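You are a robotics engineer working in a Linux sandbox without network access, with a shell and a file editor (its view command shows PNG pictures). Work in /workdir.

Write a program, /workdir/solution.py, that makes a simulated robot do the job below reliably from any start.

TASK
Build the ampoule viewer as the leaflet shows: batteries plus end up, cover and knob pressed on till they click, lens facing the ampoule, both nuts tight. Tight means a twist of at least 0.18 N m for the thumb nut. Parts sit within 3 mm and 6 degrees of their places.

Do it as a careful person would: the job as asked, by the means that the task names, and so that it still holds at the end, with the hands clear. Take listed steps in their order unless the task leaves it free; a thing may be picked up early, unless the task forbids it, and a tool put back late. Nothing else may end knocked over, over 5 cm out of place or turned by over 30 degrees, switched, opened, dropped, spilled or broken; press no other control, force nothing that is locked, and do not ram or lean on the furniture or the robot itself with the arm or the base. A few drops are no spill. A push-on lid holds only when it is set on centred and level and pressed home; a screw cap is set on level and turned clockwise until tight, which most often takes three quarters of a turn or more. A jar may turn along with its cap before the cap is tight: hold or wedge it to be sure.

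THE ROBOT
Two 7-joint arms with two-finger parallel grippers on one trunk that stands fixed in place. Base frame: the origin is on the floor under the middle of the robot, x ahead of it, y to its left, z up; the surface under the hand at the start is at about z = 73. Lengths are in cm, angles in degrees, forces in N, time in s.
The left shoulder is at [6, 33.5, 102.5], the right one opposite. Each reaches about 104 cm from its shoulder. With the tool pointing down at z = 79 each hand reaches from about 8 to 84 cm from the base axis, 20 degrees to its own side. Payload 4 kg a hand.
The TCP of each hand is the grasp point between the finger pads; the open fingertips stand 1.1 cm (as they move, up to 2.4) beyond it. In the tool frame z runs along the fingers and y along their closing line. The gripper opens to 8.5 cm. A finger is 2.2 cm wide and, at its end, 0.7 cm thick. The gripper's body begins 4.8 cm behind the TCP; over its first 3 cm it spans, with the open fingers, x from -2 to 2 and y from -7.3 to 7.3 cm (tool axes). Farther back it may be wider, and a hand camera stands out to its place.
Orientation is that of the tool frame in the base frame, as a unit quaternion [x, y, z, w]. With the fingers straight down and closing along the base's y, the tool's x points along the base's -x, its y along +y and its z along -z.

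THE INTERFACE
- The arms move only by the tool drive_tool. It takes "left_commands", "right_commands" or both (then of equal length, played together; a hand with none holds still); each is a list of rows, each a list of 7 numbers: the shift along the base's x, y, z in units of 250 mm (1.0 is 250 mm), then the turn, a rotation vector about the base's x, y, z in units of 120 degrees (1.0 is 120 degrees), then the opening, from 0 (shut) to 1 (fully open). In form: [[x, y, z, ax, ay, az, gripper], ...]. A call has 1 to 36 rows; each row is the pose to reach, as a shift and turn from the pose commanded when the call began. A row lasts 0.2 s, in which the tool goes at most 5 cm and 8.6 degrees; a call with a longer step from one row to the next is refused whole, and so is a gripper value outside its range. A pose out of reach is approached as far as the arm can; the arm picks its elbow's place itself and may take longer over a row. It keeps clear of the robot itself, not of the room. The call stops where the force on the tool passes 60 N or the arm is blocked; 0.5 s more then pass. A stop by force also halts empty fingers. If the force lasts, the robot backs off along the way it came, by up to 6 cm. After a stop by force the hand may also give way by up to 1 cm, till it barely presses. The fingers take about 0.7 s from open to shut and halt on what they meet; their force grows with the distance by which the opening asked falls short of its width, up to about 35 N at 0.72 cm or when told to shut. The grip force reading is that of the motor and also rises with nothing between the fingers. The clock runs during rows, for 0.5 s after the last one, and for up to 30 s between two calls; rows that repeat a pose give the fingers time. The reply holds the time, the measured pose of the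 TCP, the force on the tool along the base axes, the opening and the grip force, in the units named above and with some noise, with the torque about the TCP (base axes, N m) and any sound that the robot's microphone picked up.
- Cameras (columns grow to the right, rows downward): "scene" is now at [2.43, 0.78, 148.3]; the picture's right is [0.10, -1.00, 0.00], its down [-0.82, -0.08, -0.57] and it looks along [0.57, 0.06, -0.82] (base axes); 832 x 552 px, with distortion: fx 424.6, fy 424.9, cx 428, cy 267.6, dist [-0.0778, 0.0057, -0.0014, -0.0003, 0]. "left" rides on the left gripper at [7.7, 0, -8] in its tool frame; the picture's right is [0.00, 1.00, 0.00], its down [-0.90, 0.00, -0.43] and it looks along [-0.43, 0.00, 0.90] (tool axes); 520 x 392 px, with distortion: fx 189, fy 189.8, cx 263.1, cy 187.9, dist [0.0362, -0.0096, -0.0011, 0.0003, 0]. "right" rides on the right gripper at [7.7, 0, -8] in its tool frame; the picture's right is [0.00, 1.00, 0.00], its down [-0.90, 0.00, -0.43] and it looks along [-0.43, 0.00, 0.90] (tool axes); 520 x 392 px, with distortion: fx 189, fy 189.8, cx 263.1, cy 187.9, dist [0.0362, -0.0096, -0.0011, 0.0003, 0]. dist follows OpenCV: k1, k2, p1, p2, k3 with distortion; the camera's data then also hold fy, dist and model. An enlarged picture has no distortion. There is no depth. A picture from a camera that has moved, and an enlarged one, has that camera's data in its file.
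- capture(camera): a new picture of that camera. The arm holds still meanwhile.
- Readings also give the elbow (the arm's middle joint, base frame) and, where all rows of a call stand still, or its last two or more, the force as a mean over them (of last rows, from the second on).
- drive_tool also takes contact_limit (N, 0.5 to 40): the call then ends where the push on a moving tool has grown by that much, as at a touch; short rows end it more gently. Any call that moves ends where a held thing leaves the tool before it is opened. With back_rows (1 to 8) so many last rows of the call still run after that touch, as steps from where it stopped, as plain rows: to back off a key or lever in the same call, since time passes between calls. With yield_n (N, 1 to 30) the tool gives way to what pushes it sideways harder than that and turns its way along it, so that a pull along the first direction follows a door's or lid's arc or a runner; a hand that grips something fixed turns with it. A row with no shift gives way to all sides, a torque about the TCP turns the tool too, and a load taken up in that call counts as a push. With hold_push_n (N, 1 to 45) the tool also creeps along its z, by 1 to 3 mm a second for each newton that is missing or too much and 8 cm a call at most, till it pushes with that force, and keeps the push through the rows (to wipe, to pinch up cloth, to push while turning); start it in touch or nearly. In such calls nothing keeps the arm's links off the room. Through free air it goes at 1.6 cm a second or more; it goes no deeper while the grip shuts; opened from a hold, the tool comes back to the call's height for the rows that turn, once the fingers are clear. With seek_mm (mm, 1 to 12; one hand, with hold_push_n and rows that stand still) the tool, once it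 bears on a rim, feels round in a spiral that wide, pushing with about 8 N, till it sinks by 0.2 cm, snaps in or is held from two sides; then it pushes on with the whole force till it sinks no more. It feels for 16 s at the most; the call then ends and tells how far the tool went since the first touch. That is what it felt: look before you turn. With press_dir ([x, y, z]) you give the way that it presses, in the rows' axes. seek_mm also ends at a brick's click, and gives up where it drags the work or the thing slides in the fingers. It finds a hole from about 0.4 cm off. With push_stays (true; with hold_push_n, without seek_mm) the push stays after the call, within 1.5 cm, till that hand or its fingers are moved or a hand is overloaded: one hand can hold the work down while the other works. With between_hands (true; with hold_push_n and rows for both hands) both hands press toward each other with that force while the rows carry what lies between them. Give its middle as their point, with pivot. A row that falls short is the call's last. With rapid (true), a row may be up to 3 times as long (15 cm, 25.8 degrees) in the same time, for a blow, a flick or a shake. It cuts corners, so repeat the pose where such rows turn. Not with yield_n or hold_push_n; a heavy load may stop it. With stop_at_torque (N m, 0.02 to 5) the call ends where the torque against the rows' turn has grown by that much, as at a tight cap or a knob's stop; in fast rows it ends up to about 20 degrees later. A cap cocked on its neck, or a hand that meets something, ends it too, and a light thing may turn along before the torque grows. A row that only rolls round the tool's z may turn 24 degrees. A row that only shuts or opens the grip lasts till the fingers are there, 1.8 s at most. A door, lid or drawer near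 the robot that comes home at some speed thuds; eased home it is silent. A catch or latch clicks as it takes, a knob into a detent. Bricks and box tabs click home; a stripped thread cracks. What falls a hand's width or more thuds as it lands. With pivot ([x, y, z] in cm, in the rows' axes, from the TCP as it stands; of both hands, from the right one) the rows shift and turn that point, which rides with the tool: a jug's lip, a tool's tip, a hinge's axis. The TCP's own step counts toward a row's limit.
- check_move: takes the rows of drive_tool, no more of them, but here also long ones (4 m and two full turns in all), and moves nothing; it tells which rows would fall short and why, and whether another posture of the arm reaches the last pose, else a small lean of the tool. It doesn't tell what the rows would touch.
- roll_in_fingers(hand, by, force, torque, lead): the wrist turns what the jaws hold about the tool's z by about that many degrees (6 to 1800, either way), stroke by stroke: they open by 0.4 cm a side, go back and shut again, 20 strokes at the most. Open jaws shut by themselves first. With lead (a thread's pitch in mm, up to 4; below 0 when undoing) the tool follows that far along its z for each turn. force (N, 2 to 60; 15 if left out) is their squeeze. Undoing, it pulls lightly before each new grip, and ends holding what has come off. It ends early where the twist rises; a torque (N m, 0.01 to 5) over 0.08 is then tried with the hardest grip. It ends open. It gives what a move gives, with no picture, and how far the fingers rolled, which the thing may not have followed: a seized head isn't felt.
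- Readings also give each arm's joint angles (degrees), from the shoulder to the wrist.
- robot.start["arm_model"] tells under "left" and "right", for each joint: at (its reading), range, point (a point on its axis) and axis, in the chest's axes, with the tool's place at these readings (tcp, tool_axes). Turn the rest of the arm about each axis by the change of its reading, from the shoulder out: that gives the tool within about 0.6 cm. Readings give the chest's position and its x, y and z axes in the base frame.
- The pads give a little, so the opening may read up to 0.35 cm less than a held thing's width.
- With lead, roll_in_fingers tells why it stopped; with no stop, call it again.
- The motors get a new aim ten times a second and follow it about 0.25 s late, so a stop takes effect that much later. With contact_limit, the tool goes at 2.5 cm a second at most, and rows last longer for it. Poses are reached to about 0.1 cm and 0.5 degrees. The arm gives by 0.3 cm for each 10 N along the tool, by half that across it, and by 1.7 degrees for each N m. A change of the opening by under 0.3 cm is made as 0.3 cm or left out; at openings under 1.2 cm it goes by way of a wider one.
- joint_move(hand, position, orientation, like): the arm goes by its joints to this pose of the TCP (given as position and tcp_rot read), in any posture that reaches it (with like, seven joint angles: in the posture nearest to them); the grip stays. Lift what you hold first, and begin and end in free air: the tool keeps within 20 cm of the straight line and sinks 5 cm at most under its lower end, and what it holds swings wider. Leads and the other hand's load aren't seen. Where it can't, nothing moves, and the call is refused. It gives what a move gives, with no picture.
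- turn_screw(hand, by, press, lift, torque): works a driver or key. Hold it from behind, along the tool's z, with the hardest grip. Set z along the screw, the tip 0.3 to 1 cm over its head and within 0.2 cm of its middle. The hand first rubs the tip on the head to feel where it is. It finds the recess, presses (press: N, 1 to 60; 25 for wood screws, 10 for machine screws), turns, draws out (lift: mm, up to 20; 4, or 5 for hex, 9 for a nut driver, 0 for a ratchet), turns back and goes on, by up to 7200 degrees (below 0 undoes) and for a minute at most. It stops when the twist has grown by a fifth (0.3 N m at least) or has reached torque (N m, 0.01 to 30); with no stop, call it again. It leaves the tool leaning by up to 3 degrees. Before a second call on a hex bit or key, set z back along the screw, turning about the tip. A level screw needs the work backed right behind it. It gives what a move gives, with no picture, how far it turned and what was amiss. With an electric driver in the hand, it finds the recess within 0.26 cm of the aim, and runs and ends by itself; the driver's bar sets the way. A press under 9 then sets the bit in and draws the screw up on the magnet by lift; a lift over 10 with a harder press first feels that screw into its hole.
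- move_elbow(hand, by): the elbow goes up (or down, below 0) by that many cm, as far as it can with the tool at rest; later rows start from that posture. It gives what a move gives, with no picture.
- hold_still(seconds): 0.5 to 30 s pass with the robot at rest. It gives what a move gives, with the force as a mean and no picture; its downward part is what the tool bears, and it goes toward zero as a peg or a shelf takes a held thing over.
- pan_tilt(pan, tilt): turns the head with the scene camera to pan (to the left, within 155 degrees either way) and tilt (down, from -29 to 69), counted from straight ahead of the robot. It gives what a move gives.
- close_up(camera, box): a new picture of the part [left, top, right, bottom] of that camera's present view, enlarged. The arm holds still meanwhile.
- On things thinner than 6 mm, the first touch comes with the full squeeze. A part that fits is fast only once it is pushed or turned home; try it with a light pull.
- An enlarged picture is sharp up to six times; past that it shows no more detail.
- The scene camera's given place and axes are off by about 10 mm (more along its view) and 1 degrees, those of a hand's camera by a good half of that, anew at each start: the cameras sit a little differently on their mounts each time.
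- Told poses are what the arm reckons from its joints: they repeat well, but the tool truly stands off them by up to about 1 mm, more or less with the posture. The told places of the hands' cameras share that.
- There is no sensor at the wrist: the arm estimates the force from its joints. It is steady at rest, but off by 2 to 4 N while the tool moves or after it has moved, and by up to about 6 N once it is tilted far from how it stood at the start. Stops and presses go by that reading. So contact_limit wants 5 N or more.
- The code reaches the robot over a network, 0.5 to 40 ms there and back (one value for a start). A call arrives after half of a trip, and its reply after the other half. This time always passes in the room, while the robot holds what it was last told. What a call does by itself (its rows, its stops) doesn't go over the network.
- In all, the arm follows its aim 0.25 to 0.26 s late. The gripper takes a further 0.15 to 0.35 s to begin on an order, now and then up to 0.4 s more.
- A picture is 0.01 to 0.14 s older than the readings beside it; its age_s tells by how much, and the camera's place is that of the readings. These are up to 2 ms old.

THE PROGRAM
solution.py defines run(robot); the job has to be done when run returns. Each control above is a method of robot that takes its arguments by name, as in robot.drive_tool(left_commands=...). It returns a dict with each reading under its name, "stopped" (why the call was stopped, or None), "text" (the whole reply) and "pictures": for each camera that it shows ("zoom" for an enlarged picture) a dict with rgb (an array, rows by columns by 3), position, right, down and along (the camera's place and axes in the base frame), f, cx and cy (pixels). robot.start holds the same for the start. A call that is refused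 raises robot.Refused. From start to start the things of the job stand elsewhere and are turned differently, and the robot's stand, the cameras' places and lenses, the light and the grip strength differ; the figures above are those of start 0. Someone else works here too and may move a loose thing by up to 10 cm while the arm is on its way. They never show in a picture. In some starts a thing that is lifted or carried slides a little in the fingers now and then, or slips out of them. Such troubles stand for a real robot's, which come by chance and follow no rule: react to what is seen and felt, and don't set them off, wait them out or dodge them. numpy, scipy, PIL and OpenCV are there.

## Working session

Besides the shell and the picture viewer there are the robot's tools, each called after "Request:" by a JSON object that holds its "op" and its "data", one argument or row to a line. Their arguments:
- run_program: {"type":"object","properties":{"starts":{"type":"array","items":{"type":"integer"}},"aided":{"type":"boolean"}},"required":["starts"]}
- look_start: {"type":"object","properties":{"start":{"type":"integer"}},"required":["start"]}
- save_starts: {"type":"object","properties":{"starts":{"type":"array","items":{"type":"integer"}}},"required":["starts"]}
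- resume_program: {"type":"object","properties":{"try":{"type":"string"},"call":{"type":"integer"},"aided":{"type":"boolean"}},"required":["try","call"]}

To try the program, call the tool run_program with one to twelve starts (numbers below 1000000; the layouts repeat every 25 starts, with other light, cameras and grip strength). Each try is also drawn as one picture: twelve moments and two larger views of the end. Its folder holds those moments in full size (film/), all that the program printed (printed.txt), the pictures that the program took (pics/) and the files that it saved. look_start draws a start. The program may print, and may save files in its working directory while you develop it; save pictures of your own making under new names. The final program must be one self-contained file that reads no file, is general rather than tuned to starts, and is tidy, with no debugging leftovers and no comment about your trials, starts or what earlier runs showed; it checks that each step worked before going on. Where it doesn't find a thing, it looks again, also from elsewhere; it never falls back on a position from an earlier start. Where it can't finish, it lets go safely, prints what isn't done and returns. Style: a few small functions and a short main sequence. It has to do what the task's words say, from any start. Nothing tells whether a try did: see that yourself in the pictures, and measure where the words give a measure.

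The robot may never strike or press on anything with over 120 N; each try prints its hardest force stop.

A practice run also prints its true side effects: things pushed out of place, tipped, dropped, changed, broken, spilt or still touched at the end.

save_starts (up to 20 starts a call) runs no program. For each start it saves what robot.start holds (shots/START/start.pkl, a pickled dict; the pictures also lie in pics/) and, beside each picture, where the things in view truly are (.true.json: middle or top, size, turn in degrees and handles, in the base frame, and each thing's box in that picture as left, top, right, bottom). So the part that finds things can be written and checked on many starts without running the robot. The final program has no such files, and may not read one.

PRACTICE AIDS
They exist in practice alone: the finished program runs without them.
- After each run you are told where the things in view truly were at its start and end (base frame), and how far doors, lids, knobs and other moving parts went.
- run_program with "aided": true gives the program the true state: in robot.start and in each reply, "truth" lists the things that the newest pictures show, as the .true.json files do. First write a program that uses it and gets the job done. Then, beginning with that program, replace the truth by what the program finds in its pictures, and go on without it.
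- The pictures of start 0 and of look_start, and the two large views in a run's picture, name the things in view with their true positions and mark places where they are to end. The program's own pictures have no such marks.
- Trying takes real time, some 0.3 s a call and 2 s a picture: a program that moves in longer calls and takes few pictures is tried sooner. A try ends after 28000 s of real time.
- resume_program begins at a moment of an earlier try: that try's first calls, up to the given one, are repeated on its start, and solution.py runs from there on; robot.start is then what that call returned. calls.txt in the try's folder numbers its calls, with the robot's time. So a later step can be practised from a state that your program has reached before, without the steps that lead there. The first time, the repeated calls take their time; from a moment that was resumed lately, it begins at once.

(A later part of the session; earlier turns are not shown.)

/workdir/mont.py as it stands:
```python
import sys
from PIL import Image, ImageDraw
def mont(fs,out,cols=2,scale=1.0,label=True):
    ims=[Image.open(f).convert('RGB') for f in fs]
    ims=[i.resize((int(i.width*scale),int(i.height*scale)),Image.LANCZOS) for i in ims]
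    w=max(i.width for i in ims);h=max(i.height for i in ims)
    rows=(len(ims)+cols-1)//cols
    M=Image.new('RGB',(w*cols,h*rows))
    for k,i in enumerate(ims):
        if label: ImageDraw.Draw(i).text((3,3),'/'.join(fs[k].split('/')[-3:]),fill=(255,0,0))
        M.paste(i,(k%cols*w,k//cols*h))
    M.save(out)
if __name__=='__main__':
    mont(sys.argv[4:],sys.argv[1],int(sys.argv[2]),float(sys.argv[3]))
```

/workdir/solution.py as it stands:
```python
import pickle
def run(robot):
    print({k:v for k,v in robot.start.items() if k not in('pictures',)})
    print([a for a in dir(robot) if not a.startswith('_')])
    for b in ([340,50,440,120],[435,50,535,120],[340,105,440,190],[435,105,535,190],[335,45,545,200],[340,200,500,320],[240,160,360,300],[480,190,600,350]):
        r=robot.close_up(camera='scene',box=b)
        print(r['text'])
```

View /workdir/m1.png

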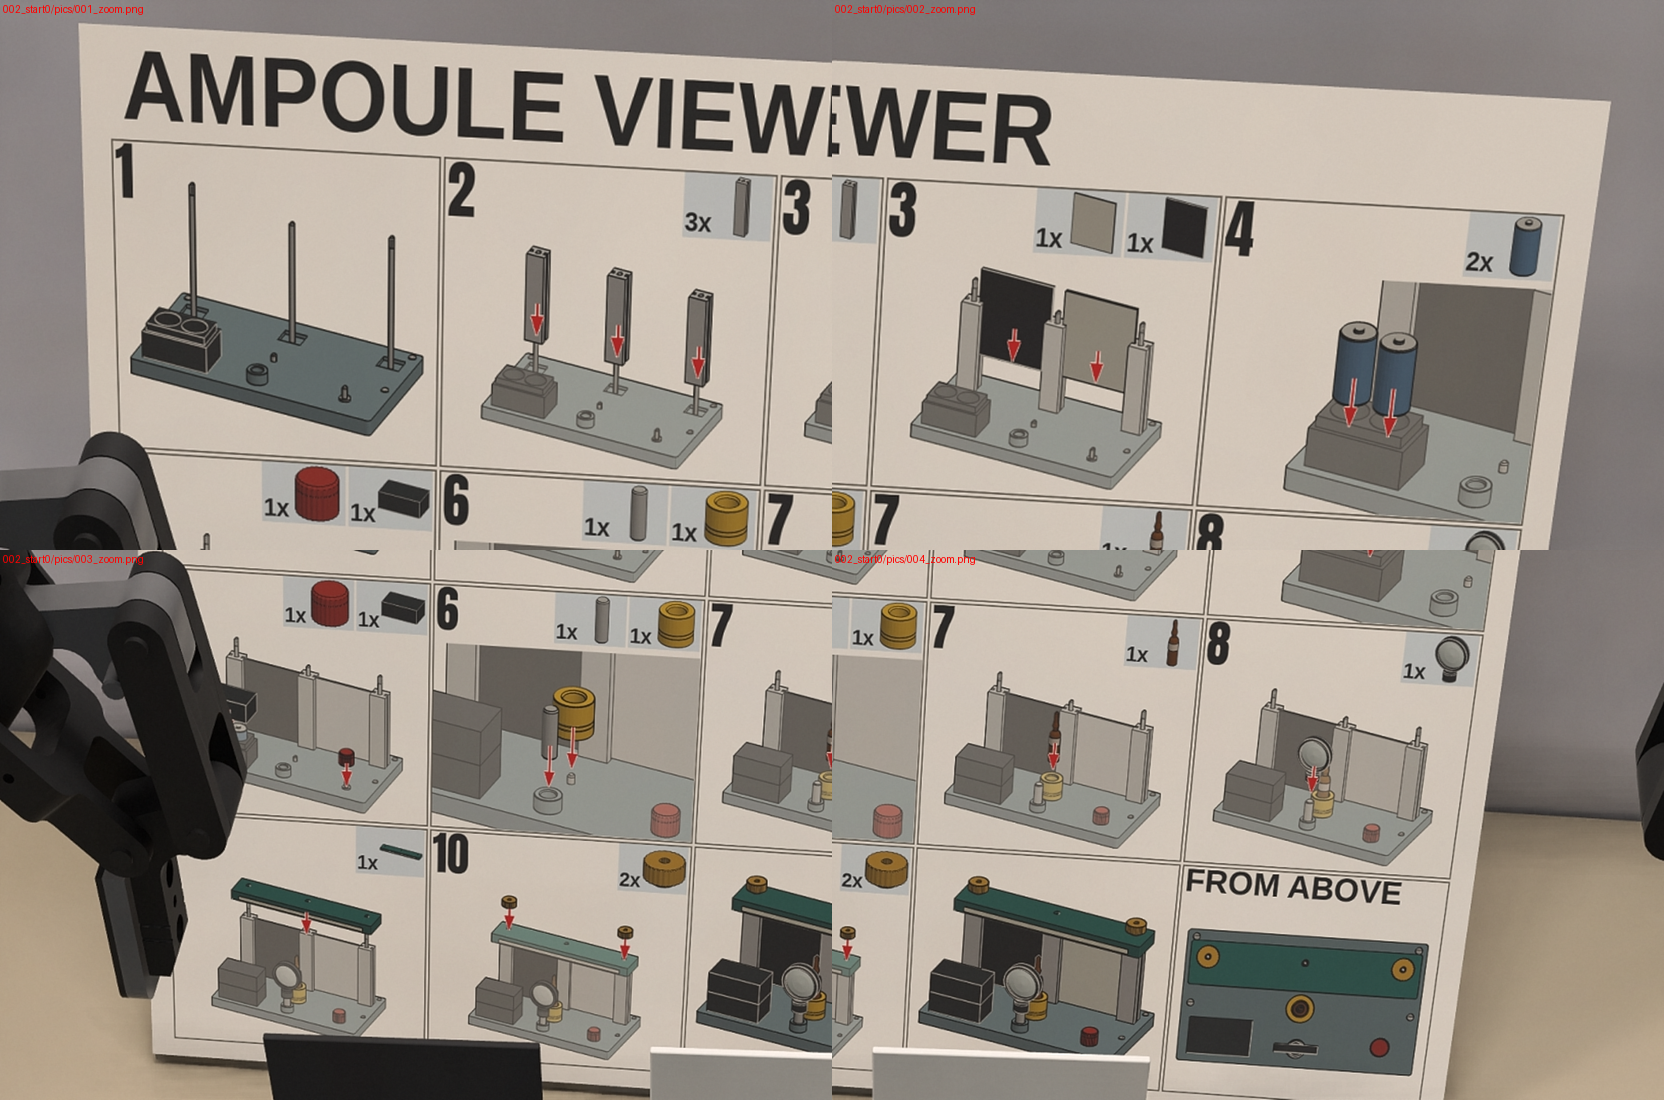

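View /workdir/m2.png

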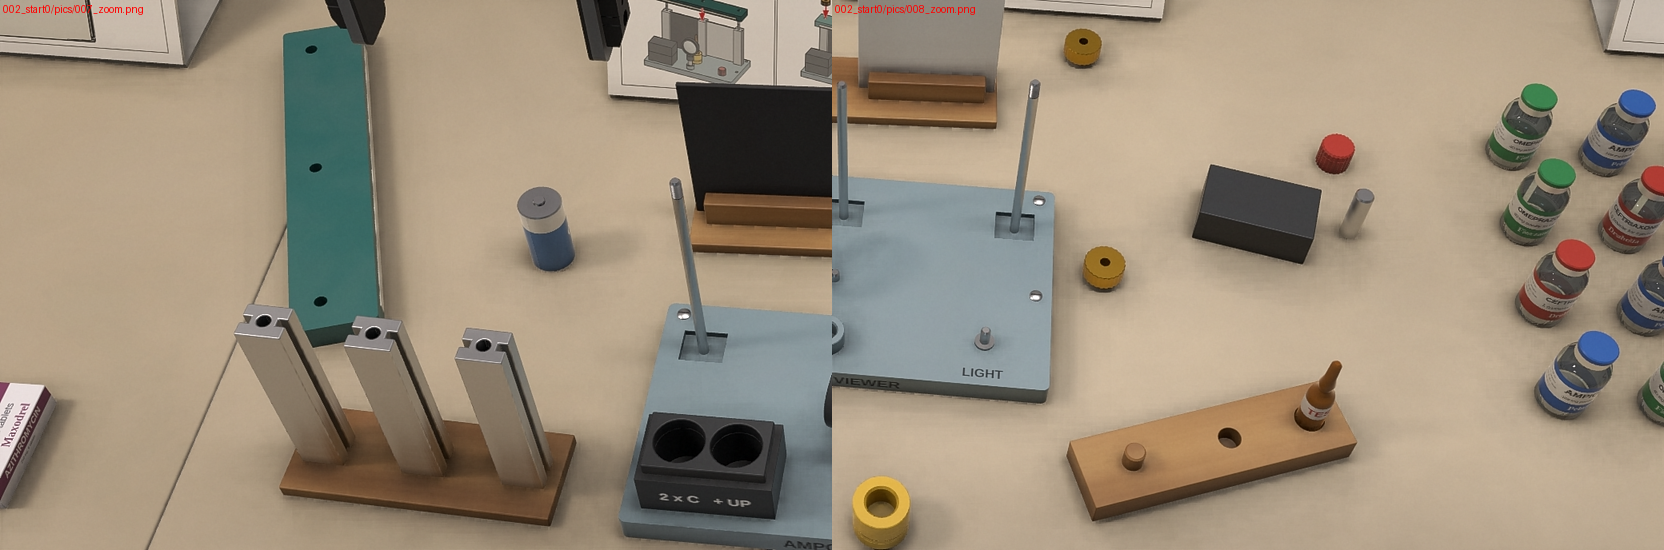

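View /workdir/m3.png

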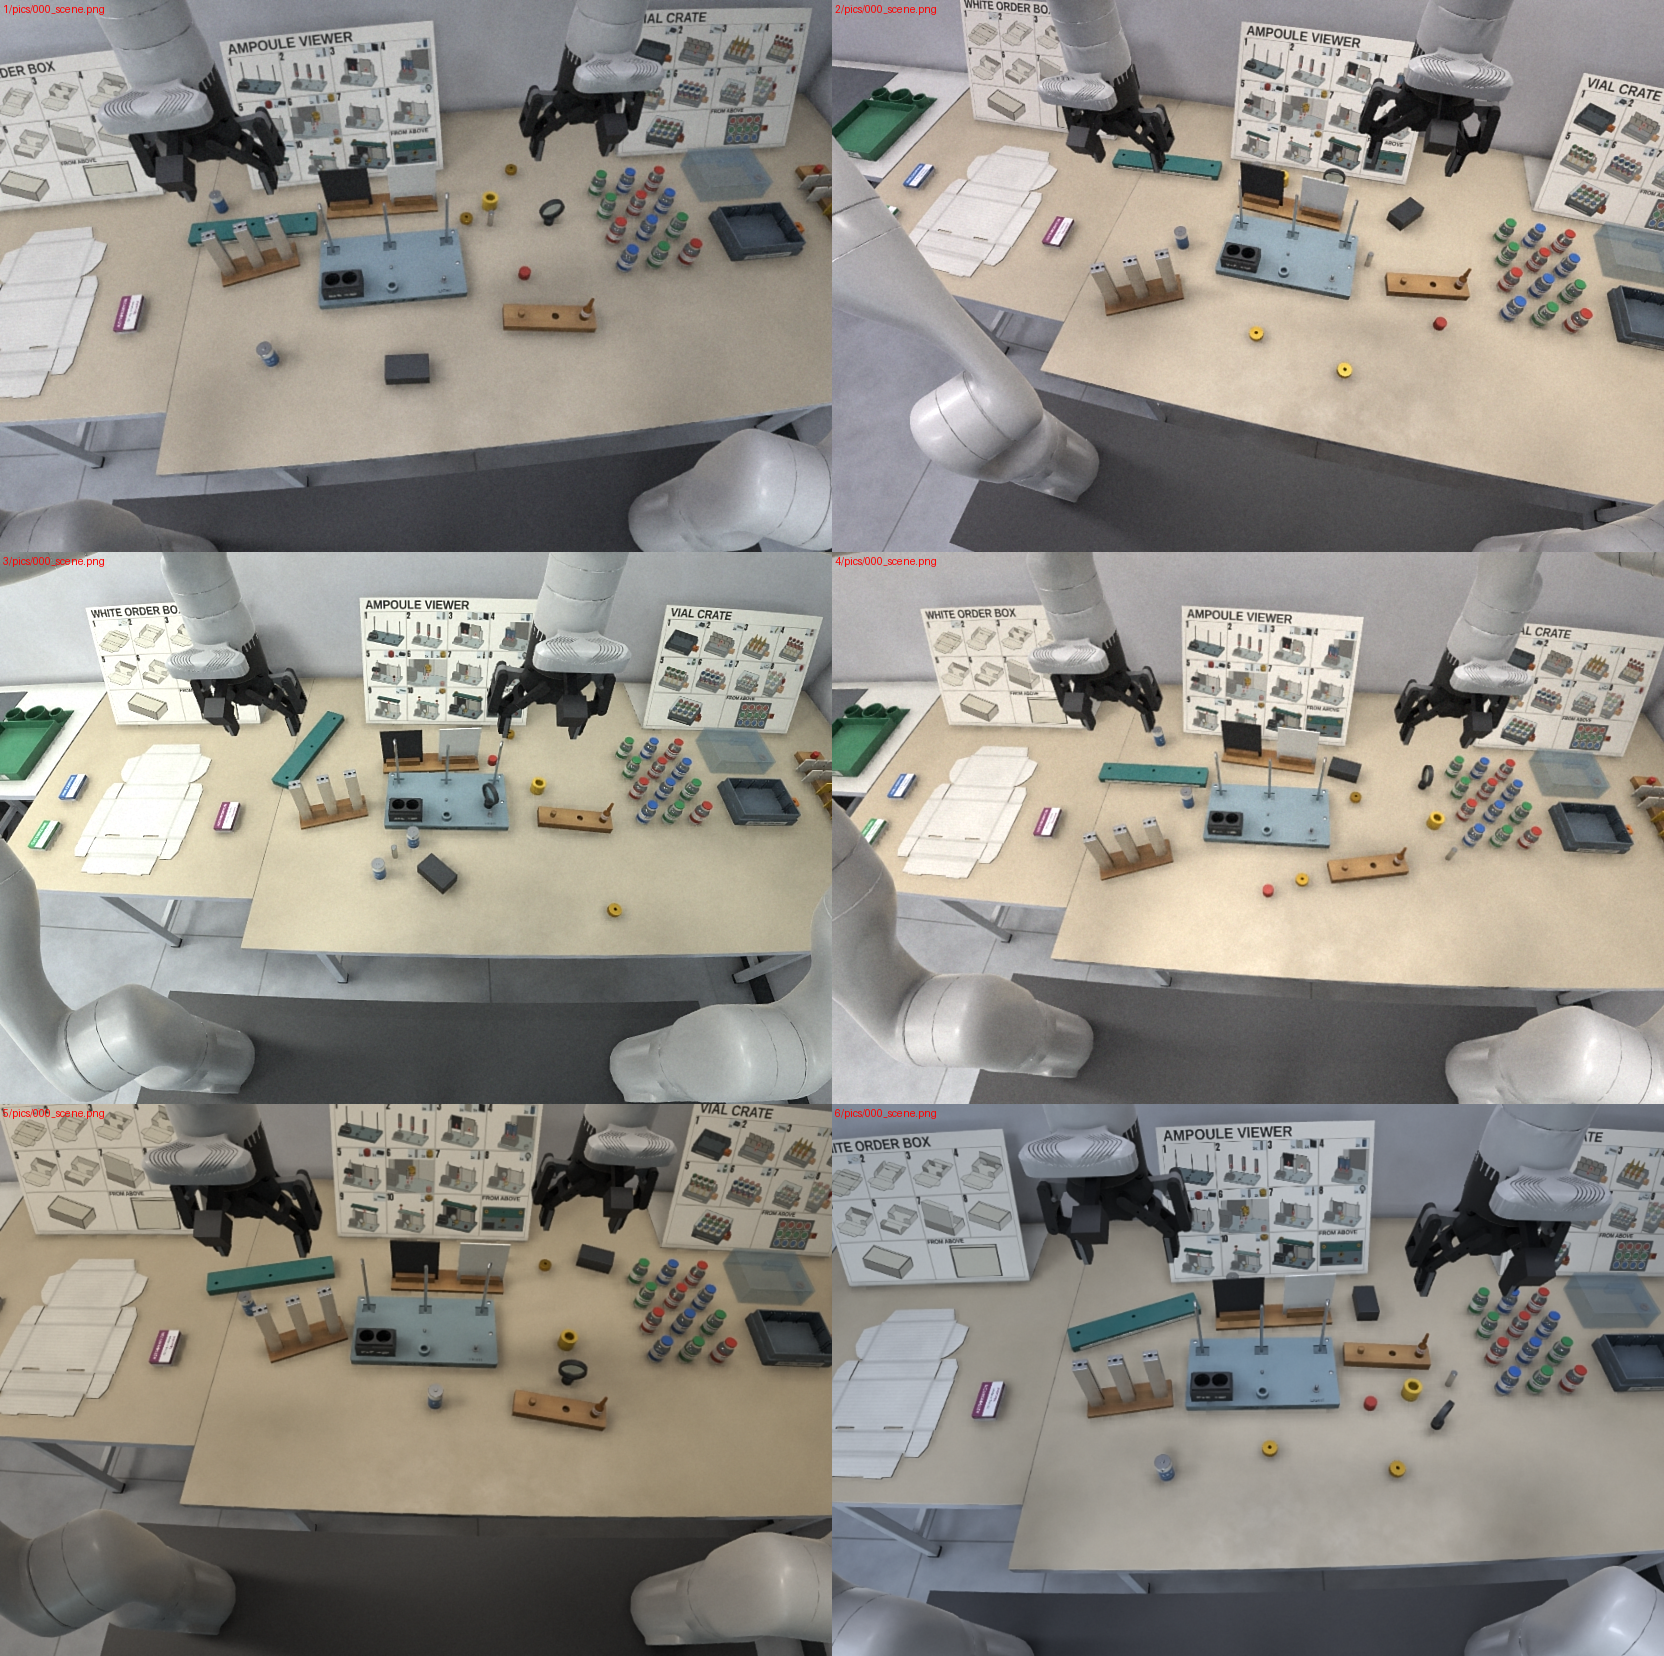

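View /workdir/m4.png

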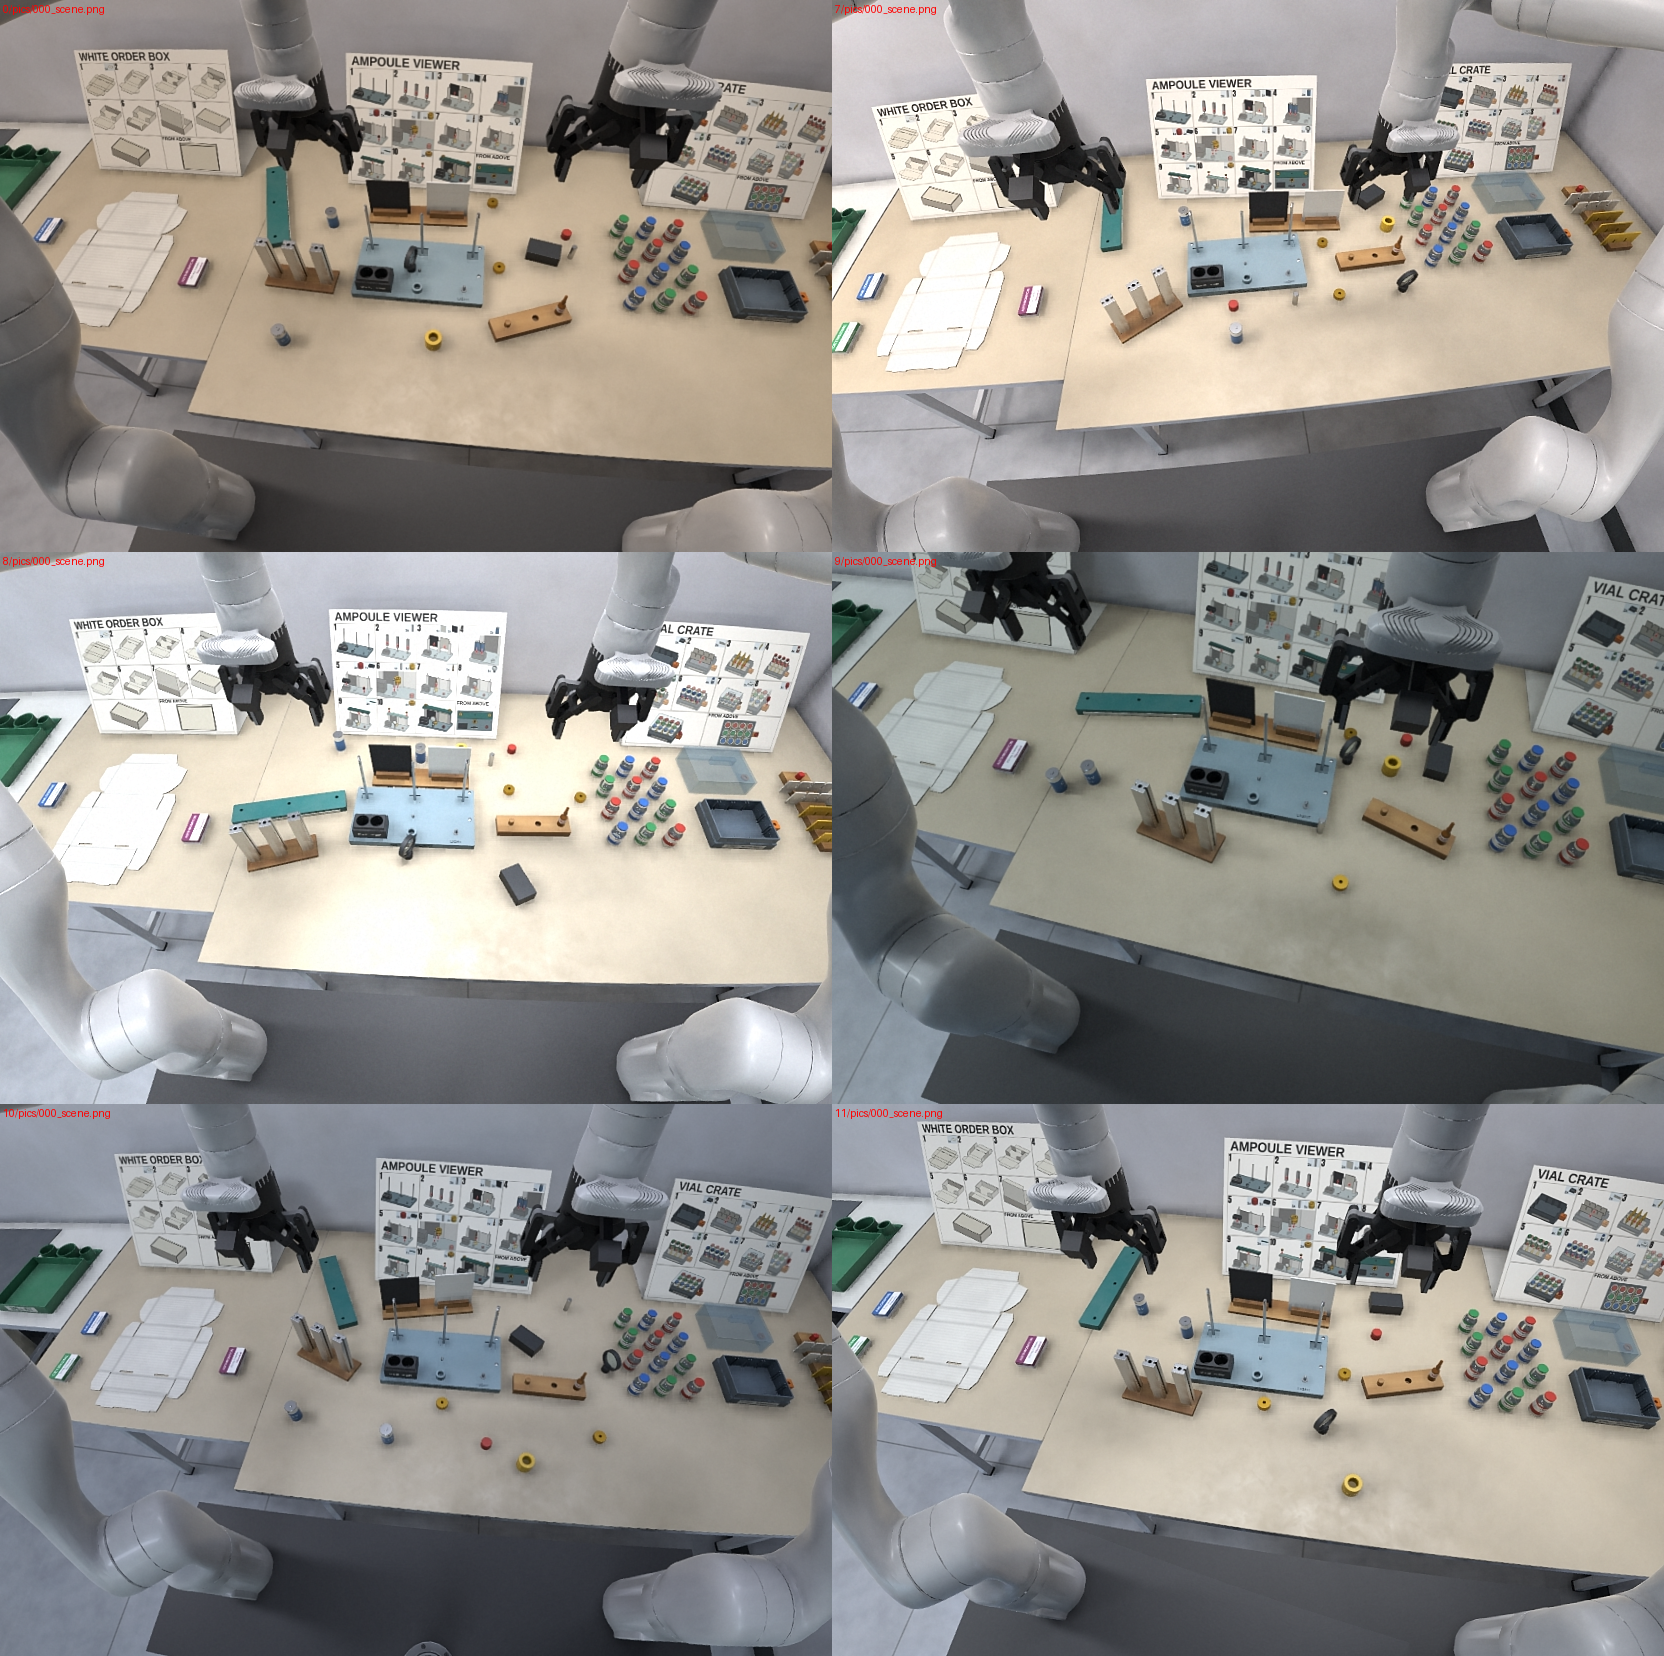

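```bash
cd /workdir; cat > tab.py <<'E'
import json,glob,pickle
for s in range(12):
    T={}
    for c in ('scene','left','right'):
        for t in json.load(open(f'shots/{s}/pics/000_{c}.true.json'))['things']:
            T[(t['name'],tuple(t['centre']))]=t
    st=pickle.load(open(f'shots/{s}/start.pkl','rb'))
    p=st['pictures']['scene']
    print('==',s,len(T),st['chest position'],st['head pan, tilt'],p['position'],p['f'],st['pictures']['left']['f'],st['pictures']['right']['f'], st['left_position'],st['right_position'])
    print('; '.join(f"{t['name'].split()[-1] if 'panel' not in t['name'] else t['name'][:5]} {t['centre'][0]:.0f},{t['centre'][1]:.0f},{t['foot_top_z'][0]} {t['yaw']:.0f}"+(f" t{t['tilt']}" if t['tilt'] else '') for k,t in sorted(T.items())))
print(st.keys(), st['pictures']['left'].keys())
E
python3 tab.py
```

```text
== 0 16 [0.01, 0.0, 102.49] [5.6, 55.0] [  2.43   0.78 148.3 ] 424.6 189.0 189.0 [49.64, 22.12, 106.2] [43.01, -16.2, 113.63]
battery 36,32,73.0 -1; battery 66,29,73.0 66; cover 62,-19,73.0 -102; black 70,16,73.8 -87 t2; knob 68,-25,73.0 -51; post 50,27,73.8 -92; post 50,32,73.8 -92; post 50,38,73.8 -92; bar 70,44,73.0 19; stalk 62,-25,73.0 159; lens 54,9,74.6 -17; cup 38,3,73.0 62; ampoule 46,-21,73.4 -69; nut 57,-9,73.0 -14; nut 76,-8,73.0 14; white 71,3,73.8 -87 t2
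== 1 16 [-0.0, 0.02, 102.48] [-4.8, 55.1] [  2.43  -0.67 148.29] 482.7 189.0 189.0 [42.04, 18.6, 110.22] [48.91, -23.64, 105.46]
battery 38,24,73.0 -105; battery 74,38,73.0 154; cover 33,1,73.0 87; black 71,10,73.8 -91 t2; knob 50,-22,73.0 89; post 57,34,73.8 -77; post 58,28,73.8 -77; post 59,23,73.8 -77; bar 67,30,73.0 -89; stalk 63,-18,73.0 -138; lens 62,-30,73.0 99; cup 68,-18,73.0 147; ampoule 40,-30,73.4 -98; nut 65,-13,73.0 95; nut 77,-25,73.0 57; white 70,-3,73.8 -91 t2
== 2 16 [0.02, -0.01, 102.47] [13.0, 56.7] [  2.06   1.77 148.07] 446.0 189.0 189.0 [44.57, 31.17, 103.61] [45.33, -7.57, 110.89]
battery 52,30,73.0 106; battery 74,19,73.0 130; cover 71,-16,73.0 -38; black 67,16,73.8 -94 t2; knob 45,-23,73.0 -150; post 36,38,73.8 -62; post 39,33,73.8 -62; post 41,28,73.8 -62; bar 74,41,73.0 -87; stalk 56,-9,73.0 78; lens 75,1,73.0 -91; cup 74,13,73.0 112; ampoule 54,-27,73.4 -81; nut 32,-7,73.0 -22; nut 35,10,73.0 -71; white 66,3,73.8 -94 t2
== 3 16 [0.02, -0.01, 102.48] [1.6, 54.7] [  2.51   0.22 148.34] 411.4 189.0 189.0 [47.86, 25.74, 106.32] [43.97, -13.69, 110.33]
battery 41,11,73.0 -150; battery 48,4,73.0 -86; cover 40,-1,73.0 47; black 70,8,73.8 -86 t2; knob 72,-14,73.0 -102; post 54,28,73.8 -75; post 56,23,73.8 -75; post 57,17,73.8 -75; bar 75,32,73.0 158; stalk 45,8,73.0 17; lens 58,-12,74.6 -150; cup 63,-24,73.0 7; ampoule 54,-37,73.4 -95; nut 33,-35,73.0 -179; nut 81,-19,73.0 -18; white 71,-5,73.8 -86 t2
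== 4 16 [0.01, -0.0, 102.47] [4.3, 54.7] [  2.49   0.61 148.35] 396.7 189.0 189.0 [47.99, 25.51, 104.98] [49.18, -23.07, 103.95]
battery 56,21,73.0 165; battery 76,31,73.0 1; cover 68,-15,73.0 -107; black 72,10,73.8 -97 t2; knob 36,2,73.0 76; post 39,35,73.8 -69; post 41,30,73.8 -69; post 43,24,73.8 -69; bar 64,31,73.0 -90; stalk 46,-36,73.0 -1; lens 65,-34,73.0 180; cup 54,-35,73.0 63; ampoule 43,-24,73.4 -80; nut 39,-5,73.0 -158; nut 60,-17,73.0 69; white 70,-3,73.8 -97 t2
== 5 16 [-0.0, -0.0, 102.47] [0.9, 59.4] [1.9000e+00 1.2000e-01 1.4771e+02] 472.5 189.0 189.0 [40.9, 21.1, 108.64] [51.18, -18.26, 104.35]
battery 39,0,73.0 -41; battery 58,37,73.0 -47; cover 74,-34,73.0 -108; black 67,5,73.8 -91 t2; knob 75,3,73.0 -5; post 50,30,73.8 -67; post 52,25,73.8 -67; post 54,20,73.8 -67; bar 67,35,73.0 102; stalk 74,-14,73.0 64; lens 44,-24,73.0 -104; holder 38,-21,73.0 -99; cup 53,-25,73.0 -60; ampoule 37,-27,73.4 -99; nut 72,-22,73.0 98; white 67,-8,73.8 -91 t2
== 6 16 [-0.02, 0.01, 102.48] [-1.2, 55.2] [  2.45  -0.17 148.27] 495.8 189.0 189.0 [44.21, 12.51, 111.51] [39.41, -23.76, 110.97]
battery 35,13,73.0 -87; battery 75,3,73.0 176; cover 71,-24,73.0 -179; black 68,2,73.8 -87 t2; knob 47,-21,73.0 -55; post 48,27,73.8 -82; post 49,21,73.8 -82; post 50,16,73.8 -82; bar 67,22,73.0 -69; stalk 51,-37,73.0 16; lens 43,-33,73.0 -46; cup 50,-29,73.0 124; ampoule 57,-32,73.4 -94; nut 35,-24,73.0 18; nut 39,-4,73.0 47; white 68,-12,73.8 -87 t2
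== 7 16 [0.01, -0.0, 102.48] [-6.5, 53.1] [  2.65  -0.94 148.57] 400.3 189.0 189.0 [41.54, 19.69, 112.41] [48.23, -24.93, 103.86]
battery 40,1,73.0 136; battery 75,12,73.0 -46; cover 78,-38,73.0 -58; black 72,-9,73.8 -94 t2; knob 48,1,73.0 -29; post 45,25,73.8 -58; post 48,20,73.8 -58; post 51,15,73.8 -58; bar 80,31,73.0 5; stalk 48,-12,73.0 132; lens 49,-38,73.0 109; cup 68,-39,73.0 -1; ampoule 58,-38,73.4 -87; nut 48,-23,73.0 79; nut 64,-22,73.0 -83; white 71,-22,73.8 -94 t2
== 8 16 [0.01, -0.0, 102.48] [4.1, 54.9] [  2.47   0.58 148.32] 405.4 189.0 189.0 [48.25, 25.0, 107.46] [50.05, -21.17, 104.41]
battery 72,7,73.0 166; battery 76,28,73.0 66; cover 38,-14,73.0 26; black 66,13,73.8 -90 t2; knob 76,-16,73.0 60; post 42,40,73.8 -72; post 44,35,73.8 -72; post 46,30,73.8 -72; bar 56,36,73.0 -78; stalk 71,-10,73.0 107; lens 45,8,73.0 151; cup 74,-3,73.0 -101; ampoule 53,-25,73.4 -88; nut 61,-31,73.0 -9; nut 63,-14,73.0 147; white 66,0,73.8 -90 t2
== 9 16 [-0.03, -0.01, 102.48] [12.9, 58.5] [  1.82   1.7  147.82] 483.1 189.0 189.0 [47.97, 40.47, 106.42] [37.39, -4.45, 111.49]
battery 44,49,73.0 44; battery 48,43,73.0 -105; cover 66,-20,73.0 -7; black 67,21,73.8 -92 t2; knob 70,-14,73.0 -162; post 39,18,73.8 -101; post 40,24,73.8 -101; post 41,29,73.8 -101; bar 67,41,73.0 -80; stalk 46,-0,73.0 -94; lens 63,-3,73.0 -36; cup 62,-11,73.0 -81; ampoule 48,-21,73.4 -108; nut 37,-5,73.0 -54; nut 69,-3,73.0 -47; white 67,8,73.8 -92 t2
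== 10 16 [-0.0, -0.01, 102.46] [5.5, 56.3] [  2.27   0.76 148.12] 387.3 189.0 189.0 [46.2, 28.64, 107.71] [43.69, -14.47, 111.55]
battery 34,12,73.0 -56; battery 37,33,73.0 -103; cover 61,-17,73.0 50; black 69,14,73.8 -78 t2; knob 34,-8,73.0 98; post 50,24,73.8 -114; post 52,29,73.8 -114; post 54,34,73.8 -114; bar 74,32,73.0 25; stalk 74,-28,73.0 104; lens 56,-36,73.0 27; cup 31,-16,73.0 -10; ampoule 49,-28,73.4 -91; nut 38,-32,73.0 -121; nut 43,2,73.0 154; white 72,1,73.8 -78 t2
== 11 16 [-0.01, 0.0, 102.47] [8.5, 56.4] [  2.21   1.16 148.11] 431.0 189.0 189.0 [46.91, 27.41, 104.22] [44.8, -10.3, 108.49]
battery 59,24,73.0 119; battery 64,36,73.0 -117; cover 73,-19,73.0 -87; black 69,12,73.8 -93 t2; knob 64,-16,73.0 -90; post 42,20,73.8 -97; post 43,26,73.8 -97; post 44,31,73.8 -97; bar 70,46,73.0 175; stalk 75,16,73.0 -39; lens 40,-6,73.0 -44; cup 29,-12,73.0 -45; ampoule 54,-28,73.4 -74; nut 44,5,73.0 -64; nut 53,-10,73.0 68; white 68,-1,73.8 -93 t2
dict_keys(['stopped', 'text', 'time_s', 'left_position', 'left_tcp_rot', 'left_wrist_force', 'left_moment', 'left_width', 'left_finger_force', 'left_joint angles', 'left_elbow', 'right_position', 'right_tcp_rot', 'right_wrist_force', 'right_moment', 'right_width', 'right_finger_force', 'right_joint angles', 'right_elbow', 'chest position', 'chest axes', 'head pan, tilt', 'pictures', 'arm_model']) dict_keys(['position', 'right', 'down', 'along', 'f', 'cx', 'cy', 'fy', 'dist', 'model', 'age_s', 'rgb'])
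```

```bash
cd /workdir; cat > explib.py <<'E'
import numpy as np, time, pickle, os
from scipy.spatial.transform import Rotation as Rot
R0=Rot.from_quat([0,1,0,0])
def ori(yaw=0,lean=0):
    return Rot.from_euler('z',yaw,degrees=True)*Rot.from_euler('y',-lean,degrees=True)*R0
class A:
    def __init__(s,robot): s.r=robot; s.last=robot.start; s.g={'left':1,'right':1}
    def call(s,name,**k):
        t=time.time(); r=getattr(s.r,name)(**k)
        if 'left_position' in r: s.last=r
        print('CALL',name,{a:b for a,b in k.items() if 'commands' not in a},'%.1fs'%(time.time()-t),r.get('time_s'),r.get('stopped'),list(r.get('pictures',{})))
        return r
    def pose(s,h): return np.array(s.last[h+'_position']),Rot.from_quat(s.last[h+'_tcp_rot'])
    def go(s,h,p,R,g=None,step=3.,**k):
        p0,q0=s.pose(h); d=np.array(p)-p0; w=(R*q0.inv()).as_rotvec(degrees=True)
        if g is not None: s.g[h]=g
        n=int(max(np.linalg.norm(d)/step,np.linalg.norm(w)/7)+1)
        rows=[[*(d*i/n/25),*(w*i/n/120),s.g[h]] for i in range(1,n+1)]
        r=s.call('drive_tool',**{h+'_commands':rows+rows[-1:]},**k)
        p1,q1=s.pose(h); print('   err',np.round(p1-p,2),np.round((q1*R.inv()).as_rotvec(degrees=True),2),r[h+'_joint angles'],r[h+'_wrist_force'],r[h+'_width'])
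        return r
E
cat explib.py > solution.py; cat >> solution.py <<'E'
def run(robot):
    print(os.getcwd(), os.path.exists('/workdir/explib.py'))
    a=A(robot)
    a.go('right',[40,-40,110],ori(-20))
    r=a.go('left',[55,7,100],ori(0)); print(r['text'])
    r=a.call('capture',camera='left'); print(r['text'])
    r=a.call('close_up',camera='left',box=[160,60,360,210]); print(r.keys(), r['text'], {k:v for k,v in r['pictures']['zoom'].items() if k!='rgb'}, r['pictures']['zoom']['rgb'].shape)
    for yaw in (0,45,90,135,180):
        a.go('left',[55,7,96],ori(yaw))
        a.call('capture',camera='left')
        a.call('close_up',camera='left',box=[130,20,390,216])
        a.call('close_up',camera='scene',box=[340,120,500,320])
    print(a.call('check_move',left_commands=[[1.2,0,-0.8,0,0,0,1]])['text'])
E
```

```text
(no output)
```

Request:
{"op": "run_program", "data": {
  "starts": [1]
}}

```text
start 1: the program ran to its end; ended at 14 s after 25 calls; force stops 0; side effects: none; picture: runs/003_start1/film.png
truly, at the start (base frame, cm): grooved post middle [56.6, 33.5, 79.4], turned -77.0 degrees; grooved post middle [57.9, 28.0, 79.4], turned -77.0 degrees; grooved post middle [59.2, 22.6, 79.4], turned -77.0 degrees; black panel middle [70.7, 10.3, 79.1], turned -91.0 degrees; white panel middle [70.4, -2.9, 79.1], turned -91.0 degrees; lamp bar middle [66.7, 30.1, 73.8], turned -89.0 degrees; battery middle [73.6, 37.9, 75.5], turned 154.0 degrees; battery middle [37.7, 24.0, 75.5], turned -105.0 degrees; spinner cup middle [68.2, -18.5, 74.4], turned 147.0 degrees; lens stalk middle [63.2, -17.8, 75.0], turned -138.0 degrees; magnifying lens middle [62.5, -29.8, 76.3], turned 99.0 degrees; test ampoule middle [39.6, -30.5, 77.1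], turned -98.0 degrees; thumb nut middle [77.4, -24.8, 73.7], turned 57.0 degrees; thumb nut middle [64.6, -13.2, 73.7], turned 95.0 degrees; battery cover middle [33.3, 0.9, 74.4], turned 87.0 degrees; dimmer knob middle [50.3, -22.2, 73.9], turned 89.0 degrees
truly, at the end (base frame, cm): grooved post middle [56.6, 33.5, 79.4], turned -77.0 degrees; grooved post middle [57.9, 28.0, 79.4], turned -77.0 degrees; grooved post middle [59.2, 22.6, 79.4], turned -77.0 degrees; black panel middle [70.7, 10.3, 79.1], turned -91.0 degrees; white panel middle [70.4, -2.9, 79.1], turned -91.0 degrees; lamp bar middle [66.7, 30.1, 73.8], turned -89.0 degrees; battery middle [73.6, 37.9, 75.5], turned 154.0 degrees; battery middle [37.7, 24.0, 75.5], turned -105.0 degrees; spinner cup middle [68.2, -18.5, 74.4], turned 147.0 degrees; lens stalk middle [63.2, -17.8, 75.0], turned -138.0 degrees; magnifying lens middle [62.5, -29.8, 76.3], turned 99.0 degrees; test ampoule middle [39.6, -30.5, 77.1], turned -98.0 degrees; thumb nut middle [77.4, -24.8, 73.7], turned 57.0 degrees; thumb nut middle [64.6, -13.2, 73.7], turned 95.0 degrees; battery cover middle [33.3, 0.9, 74.4], turned 87.0 degrees; dimmer knob middle [50.3, -22.2, 73.9], turned 89.0 degrees
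0]} 0.6s None None ['zoom']
dict_keys(['stopped', 'text', '2.62 times; it has an f, cx and cy of its own', 'pictures']) 2.62 times; it has an f, cx and cy of its own {'position': array([ 47.37,   7.05, 108.05]), 'right': array([4.0e-04, 1.0e+00, 1.4e-03]), 'down': array([ 0.903 , -0.001 ,  0.4296]), 'along': array([ 0.4296,  0.0011, -0.903 ]), 'f': 495.9, 'cx': 267.9, 'cy': 331.2, 'age_s': 0.041} (392, 520, 3)
CALL drive_tool {} 0.9s 5.3 None []
   err [-0.07 -0.01 -0.01] [0.   0.   0.11] [10.3, 41.6, -35.2, 68.9, 23.2, 76.2, 135.9] [-0.9, -0.2, -0.6] 8.53
CALL capture {'camera': 'left'} 1.1s None None ['left']
CALL close_up {'camera': 'left', 'box': [130, 20, 390, 216]} 0.4s None None ['zoom']
CALL close_up {'camera': 'scene', 'box': [340, 120, 500, 320]} 0.9s None None ['zoom']
CALL drive_tool {} 1.8s 7.5 None []
   err [0.1  0.   0.05] [ 0.11  0.04 -0.08] [15.2, 39.7, -24.8, 68.6, 16.1, 75.1, 96.1] [0.6, -1.5, 0.6] 8.53
CALL capture {'camera': 'left'} 0.8s None None ['left']
CALL close_up {'camera': 'left', 'box': [130, 20, 390, 216]} 0.5s None None ['zoom']
CALL close_up {'camera': 'scene', 'box': [340, 120, 500, 320]} 1.0s None None ['zoom']
CALL drive_tool {} 1.3s 9.7 None []
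   err [-0.05  0.02  0.  ] [-0.   -0.16 -0.16] [20.4, 37.9, -14.2, 69.6, 9.2, 73.4, 55.7] [-0.5, -1.5, 1.9] 8.53
CALL capture {'camera': 'left'} 1.0s None None ['left']
CALL close_up {'camera': 'left', 'box': [130, 20, 390, 216]} 0.6s None None ['zoom']
CALL close_up {'camera': 'scene', 'box': [340, 120, 500, 320]} 1.0s None None ['zoom']
CALL drive_tool {} 1.7s 11.8 None []
   err [ 0.01 -0.07  0.01] [-0.11  0.04  0.23] [25.8, 37.3, -3.7, 69.4, 2.3, 73.3, 15.3] [-0.3, -1.8, 0.4] 8.53
CALL capture {'camera': 'left'} 1.6s None None ['left']
CALL close_up {'camera': 'left', 'box': [130, 20, 390, 216]} 0.6s None None ['zoom']
CALL close_up {'camera': 'scene', 'box': [340, 120, 500, 320]} 0.9s None None ['zoom']
CALL drive_tool {} 1.7s 13.9 None []
   err [0.03 0.05 0.02] [ 0.11  0.11 -0.11] [31.3, 37.1, 6.7, 69.7, -4.2, 73.6, -24.6] [-1.7, -0.6, 1.0] 8.53
CALL capture {'camera': 'left'} 0.9s None None ['left']
CALL close_up {'camera': 'left', 'box': [130, 20, 390, 216]} 0.5s None None ['zoom']
CALL close_up {'camera': 'scene', 'box': [340, 120, 500, 320]} 1.0s None None ['zoom']
CALL check_move {} 0.6s None None []
left hand would fall short: row 1 (row 1: joint 4 at its end (1 is at the shoulder); short by 13.3 cm and 0.0 degrees; no clear posture reaches the last pose from here)
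```

```bash
cd /workdir; head -50 runs/003_start1/printed.txt | cut -c1-200; ls runs/003_start1/pics | grep png | tr '\n' ' '; R=runs/003_start1/pics; python3 mont.py m1.png 3 1 $R/001_left.png $R/002_zoom.png $R/004_zoom.png $R/007_zoom.png $R/010_zoom.png $R/013_zoom.png $R/016_zoom.png $R/009_left.png $R/015_left.png; python3 mont.py m2.png 3 1 $R/005_zoom.png $R/011_zoom.png $R/017_zoom.png
```

```text
/workdir/runs/003_start1 True
CALL drive_tool {} 1.5s 2.1 None []
   err [-0.04 -0.03  0.02] [ 0.21 -0.15 -0.04] [-64.5, 11.6, -63.6, 90.3, 10.3, 84.5, 160.4] [-1.2, -0.7, -1.9] 8.53
CALL drive_tool {} 1.5s 4.2 None []
   err [0.02 0.   0.  ] [0. 0. 0.] [10.9, 40.2, -35.7, 63.7, 22.3, 82.5, 137.3] [0.0, -1.0, 0.9] 8.53
time_s: 4.2
left_position: [55.02, 7.0, 100.0]
left_tcp_rot: [0.0, 1.0, 0.0, 0.0]
left_wrist_force: [0.0, -1.0, 0.9]
left_moment: [0.19, 0.03, 0.15]
left_width: 8.53
left_finger_force: 0.0
left_joint angles: [10.9, 40.2, -35.7, 63.7, 22.3, 82.5, 137.3]
left_elbow: [32.48, 28.59, 134.8]
right_position: [39.98, -40.02, 110.01]
right_tcp_rot: [0.174, 0.985, 0.002, 0.0]
right_wrist_force: [-2.0, 1.9, -1.5]
right_moment: [-0.17, -0.21, -0.05]
right_width: 8.53
right_finger_force: 0.1
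right_joint angles: [-64.4, 11.7, -63.5, 90.2, 10.4, 84.5, 160.3]
right_elbow: [8.6, -40.61, 143.8]
left joints allow a turn about the tool's z of: [50.0, -350.0]
chest position: [-0.0, 0.02, 102.48]
chest axes: [[1.0, -0.0001, 0.0], [0.0001, 1.0, 0.0], [0.0, 0.0, 1.0]]
head pan, tilt: [-4.8, 55.1]
CALL capture {'camera': 'left'} 1.0s None None ['left']
taken
CALL close_up {'camera': 'left', 'box': [160, 60, 360, 210]} 0.6s None None ['zoom']
dict_keys(['stopped', 'text', '2.62 times; it has an f, cx and cy of its own', 'pictures']) 2.62 times; it has an f, cx and cy of its own {'position': array([ 47.37,   7.05, 108.05]), 'right': array([
CALL drive_tool {} 0.9s 5.3 None []
   err [-0.07 -0.01 -0.01] [0.   0.   0.11] [10.3, 41.6, -35.2, 68.9, 23.2, 76.2, 135.9] [-0.9, -0.2, -0.6] 8.53
CALL capture {'camera': 'left'} 1.1s None None ['left']
CALL close_up {'camera': 'left', 'box': [130, 20, 390, 216]} 0.4s None None ['zoom']
CALL close_up {'camera': 'scene', 'box': [340, 120, 500, 320]} 0.9s None None ['zoom']
CALL drive_tool {} 1.8s 7.5 None []
   err [0.1  0.   0.05] [ 0.11  0.04 -0.08] [15.2, 39.7, -24.8, 68.6, 16.1, 75.1, 96.1] [0.6, -1.5, 0.6] 8.53
CALL capture {'camera': 'left'} 0.8s None None ['left']
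CALL close_up {'camera': 'left', 'box': [130, 20, 390, 216]} 0.5s None None ['zoom']
CALL close_up {'camera': 'scene', 'box': [340, 120, 500, 320]} 1.0s None None ['zoom']
CALL drive_tool {} 1.3s 9.7 None []
   err [-0.05  0.02  0.  ] [-0.   -0.16 -0.16] [20.4, 37.9, -14.2, 69.6, 9.2, 73.4, 55.7] [-0.5, -1.5, 1.9] 8.53
CALL capture {'camera': 'left'} 1.0s None None ['left']
CALL close_up {'camera': 'left', 'box': [130, 20, 390, 216]} 0.6s None None ['zoom']
CALL close_up {'camera': 'scene', 'box': [340, 120, 500, 320]} 1.0s None None ['zoom']
CALL drive_tool {} 1.7s 11.8 None []
   err [ 0.01 -0.07  0.01] [-0.11  0.04  0.23] [25.8, 37.3, -3.7, 69.4, 2.3, 73.3, 15.3] [-0.3, -1.8, 0.4] 8.53
CALL capture {'camera': 'left'} 1.6s None None ['left']
CALL close_up {'camera': 'left', 'box': [130, 20, 390, 216]} 0.6s None None ['zoom']
CALL close_up {'camera': 'scene', 'box': [340, 120, 500, 320]} 0.9s None None ['zoom']
000_left.png 000_right.png 000_scene.png 003_left.png 004_zoom.png 007_left.png 008_zoom.png 009_zoom.png 011_left.png 012_zoom.png 013_zoom.png 015_left.png 016_zoom.png 017_zoom.png 020_left.png 021_zoom.png 022_zoom.png 024_left.png 025_zoom.png 026_zoom.png Traceback (most recent call last):
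  File "/workdir/mont.py", line 14, in <module>
    mont(sys.argv[4:],sys.argv[1],int(sys.argv[2]),float(sys.argv[3]))
    ~~~~^^^^^^^^^^^^^^^^^^^^^^^^^^^^^^^^^^^^^^^^^^^^^^^^^^^^^^^^^^^^^^
  File "/workdir/mont.py", line 4, in mont
    ims=[Image.open(f).convert('RGB') for f in fs]
         ~~~~~~~~~~^^^
    fp = builtins.open(filename, "rb")
FileNotFoundError: [Errno 2] No such file or directory: 'runs/003_start1/pics/001_left.png'
Traceback (most recent call last):
  File "/workdir/mont.py", line 14, in <module>
    mont(sys.argv[4:],sys.argv[1],int(sys.argv[2]),float(sys.argv[3]))
    ~~~~^^^^^^^^^^^^^^^^^^^^^^^^^^^^^^^^^^^^^^^^^^^^^^^^^^^^^^^^^^^^^^
  File "/workdir/mont.py", line 4, in mont
    ims=[Image.open(f).convert('RGB') for f in fs]
         ~~~~~~~~~~^^^
FileNotFoundError: [Errno 2] No such file or directory: 'runs/003_start1/pics/005_zoom.png'
```

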